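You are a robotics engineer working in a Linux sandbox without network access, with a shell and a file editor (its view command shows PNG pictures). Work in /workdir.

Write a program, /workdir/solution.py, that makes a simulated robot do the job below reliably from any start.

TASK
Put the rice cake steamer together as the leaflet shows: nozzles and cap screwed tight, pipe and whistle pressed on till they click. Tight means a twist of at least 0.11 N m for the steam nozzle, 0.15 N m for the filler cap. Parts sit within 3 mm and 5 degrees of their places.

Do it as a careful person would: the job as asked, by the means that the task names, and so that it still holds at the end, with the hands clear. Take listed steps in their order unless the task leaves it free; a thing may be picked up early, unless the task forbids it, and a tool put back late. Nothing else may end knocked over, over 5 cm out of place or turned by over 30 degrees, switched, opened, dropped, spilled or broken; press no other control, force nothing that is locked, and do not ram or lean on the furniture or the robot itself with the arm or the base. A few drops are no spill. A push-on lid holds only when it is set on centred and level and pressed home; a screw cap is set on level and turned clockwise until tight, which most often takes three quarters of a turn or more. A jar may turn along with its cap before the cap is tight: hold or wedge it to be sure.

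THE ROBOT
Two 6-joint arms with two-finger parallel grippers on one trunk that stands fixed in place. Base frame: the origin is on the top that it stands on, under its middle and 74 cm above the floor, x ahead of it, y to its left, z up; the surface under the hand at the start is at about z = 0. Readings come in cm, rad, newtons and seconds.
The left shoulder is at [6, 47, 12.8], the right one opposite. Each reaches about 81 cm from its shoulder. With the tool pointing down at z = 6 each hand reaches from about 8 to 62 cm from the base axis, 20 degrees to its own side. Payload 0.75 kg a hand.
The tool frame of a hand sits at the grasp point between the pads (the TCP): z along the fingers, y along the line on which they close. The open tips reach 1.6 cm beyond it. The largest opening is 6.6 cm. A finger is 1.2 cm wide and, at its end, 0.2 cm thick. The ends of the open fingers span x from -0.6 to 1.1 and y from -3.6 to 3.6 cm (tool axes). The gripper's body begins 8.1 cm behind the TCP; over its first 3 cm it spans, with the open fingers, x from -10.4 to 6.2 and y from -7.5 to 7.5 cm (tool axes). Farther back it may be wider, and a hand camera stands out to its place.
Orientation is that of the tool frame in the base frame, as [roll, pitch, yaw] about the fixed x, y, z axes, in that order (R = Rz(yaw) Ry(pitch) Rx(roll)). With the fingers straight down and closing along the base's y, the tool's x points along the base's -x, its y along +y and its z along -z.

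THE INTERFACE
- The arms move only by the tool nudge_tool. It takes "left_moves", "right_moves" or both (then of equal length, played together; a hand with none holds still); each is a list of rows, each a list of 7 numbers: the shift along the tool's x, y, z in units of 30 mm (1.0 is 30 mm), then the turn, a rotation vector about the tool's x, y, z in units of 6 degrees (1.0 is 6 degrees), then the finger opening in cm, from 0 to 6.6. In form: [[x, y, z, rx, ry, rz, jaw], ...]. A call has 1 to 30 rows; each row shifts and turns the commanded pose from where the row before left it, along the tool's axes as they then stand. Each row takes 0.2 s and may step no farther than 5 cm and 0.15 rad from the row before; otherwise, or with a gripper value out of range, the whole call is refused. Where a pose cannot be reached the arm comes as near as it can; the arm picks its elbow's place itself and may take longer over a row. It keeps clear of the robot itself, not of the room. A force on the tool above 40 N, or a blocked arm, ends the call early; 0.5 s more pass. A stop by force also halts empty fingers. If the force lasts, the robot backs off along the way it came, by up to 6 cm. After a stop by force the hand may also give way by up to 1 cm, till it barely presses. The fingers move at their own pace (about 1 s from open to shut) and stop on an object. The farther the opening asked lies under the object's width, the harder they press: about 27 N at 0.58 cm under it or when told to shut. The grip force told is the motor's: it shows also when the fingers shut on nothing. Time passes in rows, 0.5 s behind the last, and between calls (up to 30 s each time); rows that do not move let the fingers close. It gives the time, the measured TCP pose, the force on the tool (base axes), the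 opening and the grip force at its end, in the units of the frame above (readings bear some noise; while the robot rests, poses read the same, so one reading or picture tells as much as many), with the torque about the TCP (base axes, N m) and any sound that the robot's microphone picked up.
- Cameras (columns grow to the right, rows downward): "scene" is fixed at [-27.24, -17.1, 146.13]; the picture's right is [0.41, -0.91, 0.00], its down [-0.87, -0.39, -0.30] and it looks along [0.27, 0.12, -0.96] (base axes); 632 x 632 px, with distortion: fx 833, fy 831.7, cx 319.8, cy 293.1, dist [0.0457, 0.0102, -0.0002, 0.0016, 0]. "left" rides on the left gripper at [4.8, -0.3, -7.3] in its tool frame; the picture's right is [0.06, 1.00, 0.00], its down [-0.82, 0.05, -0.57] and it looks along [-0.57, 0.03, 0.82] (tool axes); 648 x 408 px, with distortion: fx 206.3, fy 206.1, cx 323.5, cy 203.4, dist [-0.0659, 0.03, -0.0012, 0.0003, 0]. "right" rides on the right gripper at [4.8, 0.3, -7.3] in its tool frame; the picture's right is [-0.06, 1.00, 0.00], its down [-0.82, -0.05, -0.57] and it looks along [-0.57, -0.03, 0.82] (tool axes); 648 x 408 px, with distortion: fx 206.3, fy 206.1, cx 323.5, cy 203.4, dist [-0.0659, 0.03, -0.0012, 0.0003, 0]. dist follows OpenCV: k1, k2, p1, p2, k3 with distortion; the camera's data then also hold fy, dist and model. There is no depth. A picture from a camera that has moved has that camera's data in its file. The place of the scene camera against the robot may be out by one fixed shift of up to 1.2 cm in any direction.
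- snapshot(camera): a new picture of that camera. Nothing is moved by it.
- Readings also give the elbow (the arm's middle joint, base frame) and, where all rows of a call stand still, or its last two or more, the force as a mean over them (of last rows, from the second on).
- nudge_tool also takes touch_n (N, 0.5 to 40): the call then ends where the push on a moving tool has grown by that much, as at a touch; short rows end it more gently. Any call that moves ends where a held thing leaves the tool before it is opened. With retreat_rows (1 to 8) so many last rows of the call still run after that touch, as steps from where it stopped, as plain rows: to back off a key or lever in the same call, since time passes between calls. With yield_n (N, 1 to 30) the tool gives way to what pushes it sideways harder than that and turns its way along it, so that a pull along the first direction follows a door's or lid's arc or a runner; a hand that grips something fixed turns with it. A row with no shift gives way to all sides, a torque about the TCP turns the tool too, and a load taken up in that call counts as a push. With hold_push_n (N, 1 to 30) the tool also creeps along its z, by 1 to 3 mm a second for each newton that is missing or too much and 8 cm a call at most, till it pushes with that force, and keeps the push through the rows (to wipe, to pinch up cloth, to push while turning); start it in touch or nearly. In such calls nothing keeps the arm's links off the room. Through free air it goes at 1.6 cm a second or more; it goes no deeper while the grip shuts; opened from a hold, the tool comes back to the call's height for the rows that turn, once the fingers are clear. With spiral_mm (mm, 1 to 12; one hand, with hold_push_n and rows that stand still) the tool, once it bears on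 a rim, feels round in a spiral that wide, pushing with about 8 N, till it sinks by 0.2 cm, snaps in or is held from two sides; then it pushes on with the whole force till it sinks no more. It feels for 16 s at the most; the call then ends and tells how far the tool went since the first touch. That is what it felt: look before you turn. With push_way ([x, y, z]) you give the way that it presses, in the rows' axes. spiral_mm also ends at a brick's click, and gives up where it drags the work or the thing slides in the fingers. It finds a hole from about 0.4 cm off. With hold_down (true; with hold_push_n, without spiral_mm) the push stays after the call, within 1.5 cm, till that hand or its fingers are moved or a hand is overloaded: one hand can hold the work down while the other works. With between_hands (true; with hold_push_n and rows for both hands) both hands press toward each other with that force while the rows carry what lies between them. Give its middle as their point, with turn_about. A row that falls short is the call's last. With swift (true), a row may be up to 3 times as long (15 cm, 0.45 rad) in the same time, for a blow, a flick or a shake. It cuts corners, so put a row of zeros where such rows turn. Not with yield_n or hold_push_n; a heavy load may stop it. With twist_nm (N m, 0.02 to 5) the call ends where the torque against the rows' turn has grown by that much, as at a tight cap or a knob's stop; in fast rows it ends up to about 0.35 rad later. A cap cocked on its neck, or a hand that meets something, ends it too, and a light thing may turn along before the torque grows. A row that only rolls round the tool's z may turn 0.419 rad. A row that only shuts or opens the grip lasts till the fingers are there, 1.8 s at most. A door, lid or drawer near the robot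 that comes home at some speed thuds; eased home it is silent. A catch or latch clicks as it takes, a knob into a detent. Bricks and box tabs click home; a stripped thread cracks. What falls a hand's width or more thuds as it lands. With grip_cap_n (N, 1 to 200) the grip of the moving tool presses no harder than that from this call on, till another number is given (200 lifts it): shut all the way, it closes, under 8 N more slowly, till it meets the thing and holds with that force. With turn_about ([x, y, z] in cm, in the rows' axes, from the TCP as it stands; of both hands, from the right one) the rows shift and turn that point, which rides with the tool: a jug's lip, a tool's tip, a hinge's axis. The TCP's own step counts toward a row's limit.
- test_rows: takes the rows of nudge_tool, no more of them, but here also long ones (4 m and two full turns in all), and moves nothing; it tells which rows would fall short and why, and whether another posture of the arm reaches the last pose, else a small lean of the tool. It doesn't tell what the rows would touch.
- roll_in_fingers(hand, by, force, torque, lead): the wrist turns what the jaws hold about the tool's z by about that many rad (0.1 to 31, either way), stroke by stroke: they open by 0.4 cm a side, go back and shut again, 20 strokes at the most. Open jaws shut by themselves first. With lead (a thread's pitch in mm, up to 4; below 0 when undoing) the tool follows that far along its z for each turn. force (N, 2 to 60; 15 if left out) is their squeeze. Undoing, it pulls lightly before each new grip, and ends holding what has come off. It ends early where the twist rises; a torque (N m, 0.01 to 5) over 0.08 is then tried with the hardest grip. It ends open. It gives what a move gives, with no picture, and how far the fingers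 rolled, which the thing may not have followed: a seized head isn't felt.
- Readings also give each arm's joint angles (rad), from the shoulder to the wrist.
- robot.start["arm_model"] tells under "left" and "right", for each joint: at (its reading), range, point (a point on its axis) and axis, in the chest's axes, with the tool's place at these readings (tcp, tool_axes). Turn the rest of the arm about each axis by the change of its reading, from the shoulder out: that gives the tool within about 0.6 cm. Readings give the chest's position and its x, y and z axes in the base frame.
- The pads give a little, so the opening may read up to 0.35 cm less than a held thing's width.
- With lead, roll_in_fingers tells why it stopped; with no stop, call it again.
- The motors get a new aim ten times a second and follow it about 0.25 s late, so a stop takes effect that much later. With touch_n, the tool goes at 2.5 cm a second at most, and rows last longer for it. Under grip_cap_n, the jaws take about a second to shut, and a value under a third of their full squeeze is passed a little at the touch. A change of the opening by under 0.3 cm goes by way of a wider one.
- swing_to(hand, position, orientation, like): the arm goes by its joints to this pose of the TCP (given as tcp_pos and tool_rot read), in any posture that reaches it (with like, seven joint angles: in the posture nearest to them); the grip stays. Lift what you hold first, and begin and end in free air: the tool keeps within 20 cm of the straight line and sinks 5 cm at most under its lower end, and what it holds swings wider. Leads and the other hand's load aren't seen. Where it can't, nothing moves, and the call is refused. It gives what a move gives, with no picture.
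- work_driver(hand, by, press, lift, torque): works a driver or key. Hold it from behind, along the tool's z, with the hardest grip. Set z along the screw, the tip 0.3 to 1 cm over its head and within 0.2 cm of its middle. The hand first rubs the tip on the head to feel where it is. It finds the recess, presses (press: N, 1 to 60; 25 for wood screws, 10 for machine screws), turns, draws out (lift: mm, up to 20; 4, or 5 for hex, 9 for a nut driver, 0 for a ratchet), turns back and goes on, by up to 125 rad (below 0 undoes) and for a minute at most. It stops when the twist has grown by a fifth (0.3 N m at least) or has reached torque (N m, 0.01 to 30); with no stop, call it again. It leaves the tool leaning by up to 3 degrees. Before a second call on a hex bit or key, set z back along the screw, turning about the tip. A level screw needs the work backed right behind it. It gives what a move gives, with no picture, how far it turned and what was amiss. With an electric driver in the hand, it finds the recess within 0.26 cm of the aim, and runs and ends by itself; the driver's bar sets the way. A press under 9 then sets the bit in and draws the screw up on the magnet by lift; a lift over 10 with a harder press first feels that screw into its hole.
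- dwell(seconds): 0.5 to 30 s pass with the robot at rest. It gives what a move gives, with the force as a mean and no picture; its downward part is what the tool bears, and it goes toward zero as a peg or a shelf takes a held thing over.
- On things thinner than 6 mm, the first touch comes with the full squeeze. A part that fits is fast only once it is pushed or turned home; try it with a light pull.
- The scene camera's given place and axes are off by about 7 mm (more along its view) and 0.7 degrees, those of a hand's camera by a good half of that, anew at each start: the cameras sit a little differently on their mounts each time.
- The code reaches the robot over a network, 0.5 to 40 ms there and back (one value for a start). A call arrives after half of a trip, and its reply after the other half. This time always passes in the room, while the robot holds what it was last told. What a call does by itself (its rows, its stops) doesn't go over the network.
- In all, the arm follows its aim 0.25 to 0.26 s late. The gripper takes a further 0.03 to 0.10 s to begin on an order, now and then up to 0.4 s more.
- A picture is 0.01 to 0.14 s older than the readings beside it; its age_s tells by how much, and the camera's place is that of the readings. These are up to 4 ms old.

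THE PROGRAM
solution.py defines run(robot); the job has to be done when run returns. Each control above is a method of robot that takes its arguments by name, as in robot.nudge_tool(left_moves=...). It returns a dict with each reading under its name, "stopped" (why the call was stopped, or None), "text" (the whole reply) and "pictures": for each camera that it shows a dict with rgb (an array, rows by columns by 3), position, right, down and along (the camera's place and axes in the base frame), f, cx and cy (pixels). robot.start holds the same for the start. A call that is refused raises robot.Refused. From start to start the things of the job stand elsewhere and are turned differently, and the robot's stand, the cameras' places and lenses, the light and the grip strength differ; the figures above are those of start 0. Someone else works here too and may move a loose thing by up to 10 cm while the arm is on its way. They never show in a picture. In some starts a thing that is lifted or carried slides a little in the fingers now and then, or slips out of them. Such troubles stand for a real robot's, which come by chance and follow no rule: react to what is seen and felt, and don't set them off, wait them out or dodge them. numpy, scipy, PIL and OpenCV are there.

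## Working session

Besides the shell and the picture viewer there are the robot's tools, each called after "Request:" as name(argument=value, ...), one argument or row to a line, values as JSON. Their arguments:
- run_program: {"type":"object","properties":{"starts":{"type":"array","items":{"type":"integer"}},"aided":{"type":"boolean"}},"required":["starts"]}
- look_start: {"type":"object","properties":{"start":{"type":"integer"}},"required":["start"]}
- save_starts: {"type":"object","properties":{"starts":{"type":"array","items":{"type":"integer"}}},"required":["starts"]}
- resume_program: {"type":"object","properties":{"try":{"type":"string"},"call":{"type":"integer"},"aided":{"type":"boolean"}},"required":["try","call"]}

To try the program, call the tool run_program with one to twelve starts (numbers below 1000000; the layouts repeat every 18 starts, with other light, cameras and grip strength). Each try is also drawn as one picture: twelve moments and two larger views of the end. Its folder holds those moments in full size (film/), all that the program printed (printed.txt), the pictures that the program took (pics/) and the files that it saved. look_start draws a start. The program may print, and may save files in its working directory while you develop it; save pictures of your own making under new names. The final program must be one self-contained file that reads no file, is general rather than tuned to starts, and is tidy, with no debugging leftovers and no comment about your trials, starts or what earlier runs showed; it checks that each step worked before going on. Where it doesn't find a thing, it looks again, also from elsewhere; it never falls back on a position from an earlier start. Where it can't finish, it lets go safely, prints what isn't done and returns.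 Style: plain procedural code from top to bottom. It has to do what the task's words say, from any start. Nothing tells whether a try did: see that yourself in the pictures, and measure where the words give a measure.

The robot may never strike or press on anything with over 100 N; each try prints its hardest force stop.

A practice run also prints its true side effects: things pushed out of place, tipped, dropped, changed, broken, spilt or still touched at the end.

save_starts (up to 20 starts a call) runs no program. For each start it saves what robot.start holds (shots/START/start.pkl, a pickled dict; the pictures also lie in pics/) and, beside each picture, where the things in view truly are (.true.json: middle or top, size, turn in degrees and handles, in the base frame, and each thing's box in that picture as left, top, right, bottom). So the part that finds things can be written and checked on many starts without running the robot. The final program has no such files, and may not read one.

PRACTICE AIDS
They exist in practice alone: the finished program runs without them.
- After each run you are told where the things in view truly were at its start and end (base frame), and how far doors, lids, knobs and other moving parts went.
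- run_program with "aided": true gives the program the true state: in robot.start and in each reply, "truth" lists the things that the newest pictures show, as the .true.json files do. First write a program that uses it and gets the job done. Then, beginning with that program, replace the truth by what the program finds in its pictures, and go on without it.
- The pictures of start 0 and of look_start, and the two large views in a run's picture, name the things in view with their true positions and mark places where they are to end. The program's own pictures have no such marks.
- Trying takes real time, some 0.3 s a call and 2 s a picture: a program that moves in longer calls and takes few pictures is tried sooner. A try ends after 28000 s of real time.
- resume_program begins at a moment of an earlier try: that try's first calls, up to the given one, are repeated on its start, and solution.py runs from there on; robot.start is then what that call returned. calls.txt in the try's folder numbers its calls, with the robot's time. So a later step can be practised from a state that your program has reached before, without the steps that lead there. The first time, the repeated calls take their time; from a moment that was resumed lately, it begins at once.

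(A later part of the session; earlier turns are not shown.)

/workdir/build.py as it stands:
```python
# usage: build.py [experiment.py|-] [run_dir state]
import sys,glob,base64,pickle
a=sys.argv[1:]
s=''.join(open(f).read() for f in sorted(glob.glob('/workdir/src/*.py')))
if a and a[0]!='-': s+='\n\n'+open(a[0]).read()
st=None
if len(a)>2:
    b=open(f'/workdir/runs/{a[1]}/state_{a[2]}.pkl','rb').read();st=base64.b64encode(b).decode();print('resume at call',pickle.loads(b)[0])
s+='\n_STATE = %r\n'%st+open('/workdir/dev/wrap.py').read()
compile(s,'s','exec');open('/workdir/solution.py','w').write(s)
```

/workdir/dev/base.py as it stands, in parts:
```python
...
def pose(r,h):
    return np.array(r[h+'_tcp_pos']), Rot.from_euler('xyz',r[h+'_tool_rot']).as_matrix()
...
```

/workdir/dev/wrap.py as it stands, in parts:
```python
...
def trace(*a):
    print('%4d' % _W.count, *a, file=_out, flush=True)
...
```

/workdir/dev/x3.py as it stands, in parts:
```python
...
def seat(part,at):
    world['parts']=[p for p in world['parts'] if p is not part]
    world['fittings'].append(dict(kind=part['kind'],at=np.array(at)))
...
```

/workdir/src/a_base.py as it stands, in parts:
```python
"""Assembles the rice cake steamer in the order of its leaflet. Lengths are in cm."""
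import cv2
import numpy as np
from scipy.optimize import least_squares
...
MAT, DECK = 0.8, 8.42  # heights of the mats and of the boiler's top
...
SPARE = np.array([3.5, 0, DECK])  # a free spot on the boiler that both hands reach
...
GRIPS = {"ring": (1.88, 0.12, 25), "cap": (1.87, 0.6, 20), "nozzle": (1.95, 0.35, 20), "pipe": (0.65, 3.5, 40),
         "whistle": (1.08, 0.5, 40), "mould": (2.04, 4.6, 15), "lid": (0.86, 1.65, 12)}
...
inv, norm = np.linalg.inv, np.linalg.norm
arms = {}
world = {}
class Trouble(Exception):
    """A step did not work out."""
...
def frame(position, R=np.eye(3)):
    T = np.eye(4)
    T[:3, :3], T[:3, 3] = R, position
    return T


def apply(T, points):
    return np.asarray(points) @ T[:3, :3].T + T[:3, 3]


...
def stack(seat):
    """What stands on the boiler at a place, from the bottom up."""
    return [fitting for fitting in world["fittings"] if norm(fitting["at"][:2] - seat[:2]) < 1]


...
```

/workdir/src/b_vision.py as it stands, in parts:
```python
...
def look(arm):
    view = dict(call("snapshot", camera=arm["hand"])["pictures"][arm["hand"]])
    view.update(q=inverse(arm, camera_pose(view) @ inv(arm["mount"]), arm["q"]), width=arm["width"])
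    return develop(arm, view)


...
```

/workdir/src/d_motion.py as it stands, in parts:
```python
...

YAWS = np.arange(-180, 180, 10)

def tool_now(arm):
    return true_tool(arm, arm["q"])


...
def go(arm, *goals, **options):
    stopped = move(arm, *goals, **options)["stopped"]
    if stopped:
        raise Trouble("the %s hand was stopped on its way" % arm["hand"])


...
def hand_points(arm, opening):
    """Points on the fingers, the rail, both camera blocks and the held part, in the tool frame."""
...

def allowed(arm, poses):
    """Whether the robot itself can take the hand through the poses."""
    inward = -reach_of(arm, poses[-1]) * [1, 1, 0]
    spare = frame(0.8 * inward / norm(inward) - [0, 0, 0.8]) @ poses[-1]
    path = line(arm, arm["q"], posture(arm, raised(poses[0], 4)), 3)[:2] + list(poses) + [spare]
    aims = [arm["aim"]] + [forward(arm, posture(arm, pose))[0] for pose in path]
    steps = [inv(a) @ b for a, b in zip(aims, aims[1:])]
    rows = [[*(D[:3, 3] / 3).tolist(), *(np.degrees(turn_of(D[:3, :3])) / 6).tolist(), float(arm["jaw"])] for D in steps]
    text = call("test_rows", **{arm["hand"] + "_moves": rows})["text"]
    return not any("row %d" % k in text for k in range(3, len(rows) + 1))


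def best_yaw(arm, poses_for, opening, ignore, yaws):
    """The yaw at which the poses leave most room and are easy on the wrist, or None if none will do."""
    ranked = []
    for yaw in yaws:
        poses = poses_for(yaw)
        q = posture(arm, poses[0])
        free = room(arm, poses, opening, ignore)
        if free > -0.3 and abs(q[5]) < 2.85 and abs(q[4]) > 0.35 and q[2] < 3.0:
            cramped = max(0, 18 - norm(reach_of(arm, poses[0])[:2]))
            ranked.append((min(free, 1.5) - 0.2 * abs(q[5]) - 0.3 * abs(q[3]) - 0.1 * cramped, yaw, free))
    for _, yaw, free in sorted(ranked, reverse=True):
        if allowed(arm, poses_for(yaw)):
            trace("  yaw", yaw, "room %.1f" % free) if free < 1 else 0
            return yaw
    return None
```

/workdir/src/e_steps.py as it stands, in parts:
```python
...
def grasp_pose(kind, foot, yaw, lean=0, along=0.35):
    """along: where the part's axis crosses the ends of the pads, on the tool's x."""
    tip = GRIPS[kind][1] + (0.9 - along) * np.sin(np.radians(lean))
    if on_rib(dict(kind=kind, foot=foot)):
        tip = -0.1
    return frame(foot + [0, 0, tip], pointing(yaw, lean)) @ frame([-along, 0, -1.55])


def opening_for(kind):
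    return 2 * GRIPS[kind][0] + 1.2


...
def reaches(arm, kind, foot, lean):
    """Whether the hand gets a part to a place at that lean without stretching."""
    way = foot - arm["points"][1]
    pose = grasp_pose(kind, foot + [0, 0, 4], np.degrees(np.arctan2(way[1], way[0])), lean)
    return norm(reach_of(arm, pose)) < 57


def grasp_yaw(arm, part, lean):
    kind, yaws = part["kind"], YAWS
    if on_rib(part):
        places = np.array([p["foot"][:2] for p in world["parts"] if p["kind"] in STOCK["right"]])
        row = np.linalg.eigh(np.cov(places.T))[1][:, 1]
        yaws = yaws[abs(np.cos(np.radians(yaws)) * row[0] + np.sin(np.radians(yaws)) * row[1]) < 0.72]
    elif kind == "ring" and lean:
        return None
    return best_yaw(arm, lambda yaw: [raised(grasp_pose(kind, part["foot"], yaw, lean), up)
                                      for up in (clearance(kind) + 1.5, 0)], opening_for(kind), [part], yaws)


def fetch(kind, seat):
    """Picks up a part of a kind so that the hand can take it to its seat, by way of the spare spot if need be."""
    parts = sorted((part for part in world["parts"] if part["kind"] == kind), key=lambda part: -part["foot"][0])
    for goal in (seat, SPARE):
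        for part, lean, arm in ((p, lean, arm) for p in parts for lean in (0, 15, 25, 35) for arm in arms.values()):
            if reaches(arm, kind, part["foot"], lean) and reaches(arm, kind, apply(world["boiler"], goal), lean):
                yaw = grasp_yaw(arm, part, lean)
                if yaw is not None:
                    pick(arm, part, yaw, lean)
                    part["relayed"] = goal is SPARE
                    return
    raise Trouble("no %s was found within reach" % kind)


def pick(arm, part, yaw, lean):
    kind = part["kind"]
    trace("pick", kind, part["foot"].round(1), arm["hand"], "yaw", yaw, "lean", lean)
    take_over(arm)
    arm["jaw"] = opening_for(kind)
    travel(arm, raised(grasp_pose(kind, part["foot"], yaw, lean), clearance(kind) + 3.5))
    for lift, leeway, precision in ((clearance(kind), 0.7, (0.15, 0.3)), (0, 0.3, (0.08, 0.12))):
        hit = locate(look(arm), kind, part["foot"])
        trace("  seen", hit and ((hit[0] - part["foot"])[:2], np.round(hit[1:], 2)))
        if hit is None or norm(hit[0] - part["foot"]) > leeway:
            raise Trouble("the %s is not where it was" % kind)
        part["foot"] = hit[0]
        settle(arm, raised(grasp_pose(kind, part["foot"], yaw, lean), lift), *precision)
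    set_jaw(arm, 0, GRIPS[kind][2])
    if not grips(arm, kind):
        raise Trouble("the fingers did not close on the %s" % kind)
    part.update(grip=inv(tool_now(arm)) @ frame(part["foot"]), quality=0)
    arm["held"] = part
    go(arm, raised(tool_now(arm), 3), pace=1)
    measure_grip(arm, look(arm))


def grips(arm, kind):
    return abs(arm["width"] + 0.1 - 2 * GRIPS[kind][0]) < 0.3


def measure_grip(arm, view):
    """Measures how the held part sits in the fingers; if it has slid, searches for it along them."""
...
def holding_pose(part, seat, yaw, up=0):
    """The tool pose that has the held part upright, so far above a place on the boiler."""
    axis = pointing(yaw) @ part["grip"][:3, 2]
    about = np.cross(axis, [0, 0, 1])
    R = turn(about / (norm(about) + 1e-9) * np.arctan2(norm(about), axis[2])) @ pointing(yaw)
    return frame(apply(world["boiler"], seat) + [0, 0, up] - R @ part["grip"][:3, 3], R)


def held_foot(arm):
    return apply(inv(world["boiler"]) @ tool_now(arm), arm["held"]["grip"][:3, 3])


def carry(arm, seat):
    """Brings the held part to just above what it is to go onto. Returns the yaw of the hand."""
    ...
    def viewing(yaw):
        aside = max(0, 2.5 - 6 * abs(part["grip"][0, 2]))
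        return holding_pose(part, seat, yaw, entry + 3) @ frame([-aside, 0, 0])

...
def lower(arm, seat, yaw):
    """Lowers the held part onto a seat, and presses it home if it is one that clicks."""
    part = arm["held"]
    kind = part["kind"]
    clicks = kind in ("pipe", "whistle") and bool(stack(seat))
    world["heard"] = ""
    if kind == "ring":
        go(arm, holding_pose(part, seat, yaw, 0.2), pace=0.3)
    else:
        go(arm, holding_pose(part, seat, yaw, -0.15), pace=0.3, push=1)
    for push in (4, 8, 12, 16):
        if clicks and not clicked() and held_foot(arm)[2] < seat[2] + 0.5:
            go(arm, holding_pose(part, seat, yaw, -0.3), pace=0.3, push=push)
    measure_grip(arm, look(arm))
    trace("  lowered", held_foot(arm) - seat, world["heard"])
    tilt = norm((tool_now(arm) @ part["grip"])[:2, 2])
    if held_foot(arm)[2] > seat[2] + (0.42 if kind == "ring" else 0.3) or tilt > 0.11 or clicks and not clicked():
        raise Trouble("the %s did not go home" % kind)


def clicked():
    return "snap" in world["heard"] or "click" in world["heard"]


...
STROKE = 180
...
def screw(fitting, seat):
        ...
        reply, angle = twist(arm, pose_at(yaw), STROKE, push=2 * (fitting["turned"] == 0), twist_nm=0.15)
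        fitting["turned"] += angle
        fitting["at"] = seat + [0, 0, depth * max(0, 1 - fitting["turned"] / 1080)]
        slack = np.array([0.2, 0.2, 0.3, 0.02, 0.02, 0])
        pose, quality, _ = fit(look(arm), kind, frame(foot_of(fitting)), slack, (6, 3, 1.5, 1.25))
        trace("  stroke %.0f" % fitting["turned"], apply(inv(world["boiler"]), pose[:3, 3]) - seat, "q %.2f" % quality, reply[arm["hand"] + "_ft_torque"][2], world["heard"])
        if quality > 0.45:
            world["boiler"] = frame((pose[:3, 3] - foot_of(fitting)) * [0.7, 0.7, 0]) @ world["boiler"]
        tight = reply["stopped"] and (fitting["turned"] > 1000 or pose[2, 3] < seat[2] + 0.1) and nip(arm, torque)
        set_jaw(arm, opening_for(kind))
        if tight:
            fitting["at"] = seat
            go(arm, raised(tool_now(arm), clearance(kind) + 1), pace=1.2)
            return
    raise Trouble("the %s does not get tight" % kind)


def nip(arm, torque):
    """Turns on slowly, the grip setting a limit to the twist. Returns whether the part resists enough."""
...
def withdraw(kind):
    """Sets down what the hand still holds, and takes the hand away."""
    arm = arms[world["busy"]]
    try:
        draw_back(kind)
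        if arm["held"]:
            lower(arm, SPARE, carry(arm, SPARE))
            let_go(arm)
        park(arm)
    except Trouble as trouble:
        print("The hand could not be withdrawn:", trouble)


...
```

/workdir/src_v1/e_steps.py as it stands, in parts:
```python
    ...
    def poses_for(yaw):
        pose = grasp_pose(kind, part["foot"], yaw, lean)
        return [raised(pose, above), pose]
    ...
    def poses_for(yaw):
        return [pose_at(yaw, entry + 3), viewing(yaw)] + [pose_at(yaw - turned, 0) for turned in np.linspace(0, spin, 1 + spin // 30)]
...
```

```bash
cd /workdir; awk '/mark s1$/{f=1} /mark s11/{f=0} f' runs/024_start5/trace.txt | grep -vE 'seen|sits|  grip|STOPPED.*torque' | cut -c1-140
```

```text
  91 == mark s1
  93 pick cap [ 13.5 -28.    0.8] right yaw -10 lean 25
 106   boiler ['0.08-0.07j', '*0.06-0.06j']
 115   lowered [-0.01  0.07 -0.08] 
 123   boiler ['0.05+0.03j', '0.06+0.03j', '0.04+0.14j', '*0.01+0.10j']
 128   stroke 180 [ 0.02 -0.06  0.38] q 0.54 0.06 
 137   stroke 359 [-0.04  0.1   0.32] q 0.57 0.07 
 142   stroke 538 [-0.09  0.04  0.26] q 0.53 0.09 
 149   stroke 718 [0.07 0.02 0.1 ] q 0.57 0.07 
 155   stroke 897 [-0.15 -0.05  0.12] q 0.44 0.06 
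 161   stroke 1077 [ 0.02 -0.18  0.01] q 0.52 -0.02 
 170   stroke 1109 [-0.02  0.1  -0.13] q 0.55 -0.2 
 172   nip 16 20.877696096907865 0.33 
 174 == mark s2
 175 pick nozzle [ 28.1 -19.7   0.8] right yaw 60 lean 25
 182 TROUBLE the nozzle is not where it was
 199 stock: missing {'nozzle': 1} found [('nozzle', array([ 24.4, -23.4,   0.8]), np.float64(1.57))]
 200 pick nozzle [ 24.4 -23.4   0.8] right yaw -50 lean 25
 204 TROUBLE the nozzle is not where it was
 222 pick nozzle [ 24.4 -23.5   0.8] right yaw -60 lean 25
 235   boiler ['*-0.02-0.06j', '-0.11-0.09j']
 242   lowered [-0.03  0.07 -0.01] 
 253   boiler ['0.10+0.04j', '0.15+0.03j', '0.14+0.17j', '*0.04+0.07j']
 260   stroke 180 [0.01 0.   0.32] q 0.60 0.02 
 267   stroke 359 [-0.   -0.02  0.26] q 0.58 0.03 
 273   stroke 539 [0.08 0.04 0.17] q 0.56 0.03 
 278   stroke 718 [0.12 0.04 0.1 ] q 0.57 0.05 
 284   stroke 898 [ 0.04  0.03 -0.  ] q 0.55 0.04 
 289   stroke 1077 [ 0.06  0.05 -0.06] q 0.58 0.16 
 297   stroke 1086 [ 0.02  0.06 -0.04] q 0.62 -0.21 
 299   nip 16 21.247339739172457 0.2 
 301   nip 24 20.55433474567487 0.29 
 303 == mark s3
 304 pick nozzle [ 20.7 -19.9   0.8] right yaw 60 lean 15
 317   boiler ['*-0.05-0.01j']
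 324   lowered [-0.06 -0.   -0.01] 
 332   boiler ['-0.08-0.05j', '-0.15-0.06j', '-0.14-0.08j', '-0.04-0.08j', '*-0.01-0.01j']
 338   stroke 180 [ 0.01 -0.03  0.3 ] q 0.61 0.02 
 344   stroke 359 [-0.    0.04  0.22] q 0.57 0.0 
 349   stroke 539 [-0.03  0.    0.18] q 0.57 0.13 
 356   stroke 718 [0.02 0.03 0.08] q 0.55 0.07 
 364   stroke 898 [-0.01  0.01  0.01] q 0.57 0.02 
 369   stroke 1076 [-0.07  0.11 -0.08] q 0.56 0.15 
 376   stroke 1085 [ 0.01  0.08 -0.05] q 0.64 -0.21 
 378   nip 16 20.23232350044701 0.39 
 380 == mark s4
 381 pick nozzle [ 13.3 -20.    0.8] right yaw 80 lean 0
 395   boiler ['*-0.06-0.04j', '-0.11-0.10j', '0.02-0.20j']
 402   lowered [-0.07  0.04 -0.05] 
 408   boiler ['-0.00+0.00j', '-0.02+0.02j', '-0.04-0.04j', '-0.04-0.00j', '-0.03-0.01j', '*-0.03-0.01j']
 415   stroke 180 [0.03 0.01 0.35] q 0.61 0.01 
 420   stroke 359 [-0.01 -0.1   0.31] q 0.64 0.04 
 426   stroke 538 [-0.03 -0.05  0.22] q 0.67 0.05 
 433   stroke 718 [-0.01 -0.01  0.13] q 0.62 0.03 
 438   stroke 898 [-0.   -0.04  0.08] q 0.62 0.06 
 444   stroke 1077 [-0.04  0.    0.02] q 0.63 0.16 
 451   stroke 1085 [-0.01 -0.02 -0.03] q 0.59 -0.22 
 453   nip 16 21.071638283139052 0.29 
 455 == mark s5
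 456 pick nozzle [  5.9 -20.2   0.8] right yaw 90 lean 0
 468   boiler ['*0.06+0.02j']
 473   lowered [-0.04  0.02 -0.05] 
 479   boiler ['-0.12-0.06j', '-0.08-0.05j', '-0.05-0.06j', '*-0.03-0.03j']
 483   stroke 180 [0.04 0.01 0.36] q 0.63 0.04 
 490   stroke 359 [0.01 0.01 0.3 ] q 0.62 0.05 
 495   stroke 539 [-0.01 -0.02  0.23] q 0.62 0.03 
 502   stroke 719 [-0.03 -0.02  0.17] q 0.63 0.03 
 509   stroke 898 [ 0.   -0.01  0.06] q 0.64 0.06 
 515   stroke 1074 [-0.  0. -0.] q 0.59 -0.1 
 517   nip 16 11.012082692828393 0.1 
 519   nip 24 -0.4114001632630619 0.11 
 528   unsettled [ 0.12 -0.23 -0.05] 0.20485347883029753
 532   stroke 1073 [-0.12  0.   -0.04] q 0.22 0.08 
 534   nip 16 20.954940627762667 0.25 
 536 == mark s6
 537 pick pipe [ 28.2 -27.7   0.8] right yaw 150 lean 0
 555   boiler ['-0.75-0.01j']
 558   boiler ['0.00-0.02j', '-0.40-0.04j']
 561   boiler ['*-0.18-0.14j', '-0.11+0.01j', '-0.22+0.02j']
 566   lowered [-0.    0.07 -0.14] snap
 569 == mark s7
 570 pick whistle [ 20.9 -27.9   0.8] right yaw 60 lean 0
 582   boiler ['0.10+0.01j', '0.09+0.02j', '*0.09+0.03j']
 587   lowered [-0.08  0.01  0.  ] snap
 590 == mark s8
 591 pick mould [29.7 35.2  0.8] left yaw -50 lean 15
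 605   boiler ['*-0.07-0.01j', '-0.05-0.03j']
 612   lowered [ 0.08 -0.04 -0.01] 
 615 == mark s9
 616 pick mould [22.3 34.8  0.8] left yaw -40 lean 0
 628   boiler ['-0.05-0.06j', '-0.00-0.03j', '*-0.01-0.03j']
 635   lowered [ 0.01 -0.01 -0.03] 
 638 == mark s10
 639 pick mould [15.  34.5  0.8] left yaw -50 lean 0
 653   boiler ['-0.05+0.06j', '0.01+0.07j', '*0.01+0.08j', '0.03+0.05j']
 661   lowered [-0.01  0.05 -0.01] 
```

```bash
cd /workdir; python3 - <<'E'
def sub(f,*pairs):
    s=open(f).read()
    for a,b in pairs:
        assert s.count(a)==1,(f,a,s.count(a))
        s=s.replace(a,b)
    open(f,'w').write(s)
open('dev/ed.py','w').write('''def sub(f,*pairs):
    f='/workdir/src/'+f
    s=open(f).read()
    for a,b in pairs:
        assert s.count(a)==1,(f,a,s.count(a))
        s=s.replace(a,b)
    open(f,'w').write(s)
def between(f,start,end,new):
    f='/workdir/src/'+f
    s=open(f).read()
    assert s.count(start)==1,(start,s.count(start))
    i=s.index(start);j=s.index(end,i+len(start)) if end else len(s)
    open(f,'w').write(s[:i]+new+s[j:])
''')
sub('src/d_motion.py',
('YAWS = np.arange(-180, 180, 10)','YAWS = np.arange(-180, 180, 6)'),
('def allowed(arm, poses):\n    """Whether the robot itself can take the hand through the poses."""','def allowed(arm, poses, margin=0.8):\n    """Whether the robot itself can take the hand through the poses, and a margin nearer to its shoulder."""'),
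('frame(0.8 * inward / norm(inward) - [0, 0, 0.8])','frame(margin * (inward / norm(inward) - [0, 0, 1]))'),
('def best_yaw(arm, poses_for, opening, ignore, yaws):','def best_yaw(arm, poses_for, opening, ignore, yaws, margin=0.8):'),
('if allowed(arm, poses_for(yaw)):','if allowed(arm, poses_for(yaw), margin):'))
sub('src/e_steps.py',
('tip = GRIPS[kind][1] + (0.9 - along) * np.sin(np.radians(lean))','tip = GRIPS[kind][1] + 0.5 * np.sin(np.radians(abs(lean)))'),
('np.degrees(np.arctan2(way[1], way[0])), lean)','np.degrees(np.arctan2(way[1], way[0])), abs(lean))'),
('def grasp_yaw(arm, part, lean):','def grasp_yaw(arm, part, lean, margin):'),
('opening_for(kind), [part], yaws)','opening_for(kind), [part], yaws, margin)'),
('''    for goal in (seat, SPARE):
        for part, lean, arm in ((p, lean, arm) for p in parts for lean in (0, 15, 25, 35) for arm in arms.values()):
''','''    for goal, margin in ((seat, 0.8), (SPARE, 0.8), (seat, 0.2), (SPARE, 0.2)):
        for part, lean, arm in product(parts, (0, 15, 25, -15, 35, -25), arms.values()):
'''),
('yaw = grasp_yaw(arm, part, lean)','yaw = grasp_yaw(arm, part, lean, margin)'),
('aside = max(0, 2.5 - 6 * abs(part["grip"][0, 2]))','aside = max(0, 2.5 + 6 * part["grip"][0, 2])'),
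('''    if kind == "ring":
        go(arm, holding_pose(part, seat, yaw, 0.2), pace=0.3)
    else:
        go(arm, holding_pose(part, seat, yaw, -0.15), pace=0.3, push=1)
''','''    if kind == "ring" and stack(seat):
        go(arm, holding_pose(part, seat, yaw, 1.15), pace=0.2)
        check_level(arm, seat, 1.15)
    up = max(-0.15, DECK + 0.15 - apply(holding_pose(part, seat, yaw), hand_points(arm, arm["width"])[:24])[:, 2].min())
    go(arm, holding_pose(part, seat, yaw, up), pace=0.3, push=1)
'''),
('''    measure_grip(arm, look(arm))
    trace("  lowered", held_foot(arm) - seat, world["heard"])
    tilt = norm((tool_now(arm) @ part["grip"])[:2, 2])
    if held_foot(arm)[2] > seat[2] + (0.42 if kind == "ring" else 0.3) or tilt > 0.11 or clicks and not clicked():
        raise Trouble("the %s did not go home" % kind)
''','''    check_level(arm, seat, max(up, 0))
    if clicks and not clicked():
        raise Trouble("the %s did not click" % kind)


def check_level(arm, seat, up):
    """Makes sure that the held part is upright and has come down to so far above its seat."""
    measure_grip(arm, look(arm))
    tilt = norm((tool_now(arm) @ arm["held"]["grip"])[:2, 2])
    trace("  lowered", held_foot(arm) - seat, "to %.2f tilt %.2f" % (up, tilt), world["heard"])
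    if held_foot(arm)[2] > seat[2] + up + 0.3 or tilt > 0.11:
        raise Trouble("the %s did not go home" % arm["held"]["kind"])
'''),
('''        tight = reply["stopped"] and (fitting["turned"] > 1000 or pose[2, 3] < seat[2] + 0.1) and nip(arm, torque)
''','''        down = fitting["turned"] > 1000 or pose[2, 3] < seat[2] + 0.1
        tight = down and angle < STROKE - 50 and nip(arm, torque)
'''),
('''            lower(arm, SPARE, carry(arm, SPARE))
''','''            go(arm, holding_pose(arm["held"], SPARE, carry(arm, SPARE), 0.1), pace=0.3)
'''))
sub('src/a_base.py',('import cv2\n','from itertools import product\n\nimport cv2\n'))
E
grep -n -A3 ' 200 pick' runs/024_start5/trace.txt; python3 build.py -
```

```text
44: 200 pick nozzle [ 24.4 -23.4   0.8] right yaw -50 lean 25
45- 202   seen (array([ 0., -0.]), array([0.67, 1.  , 0.4 ]))
46- 204   seen None
47- 204 TROUBLE the nozzle is not where it was
```

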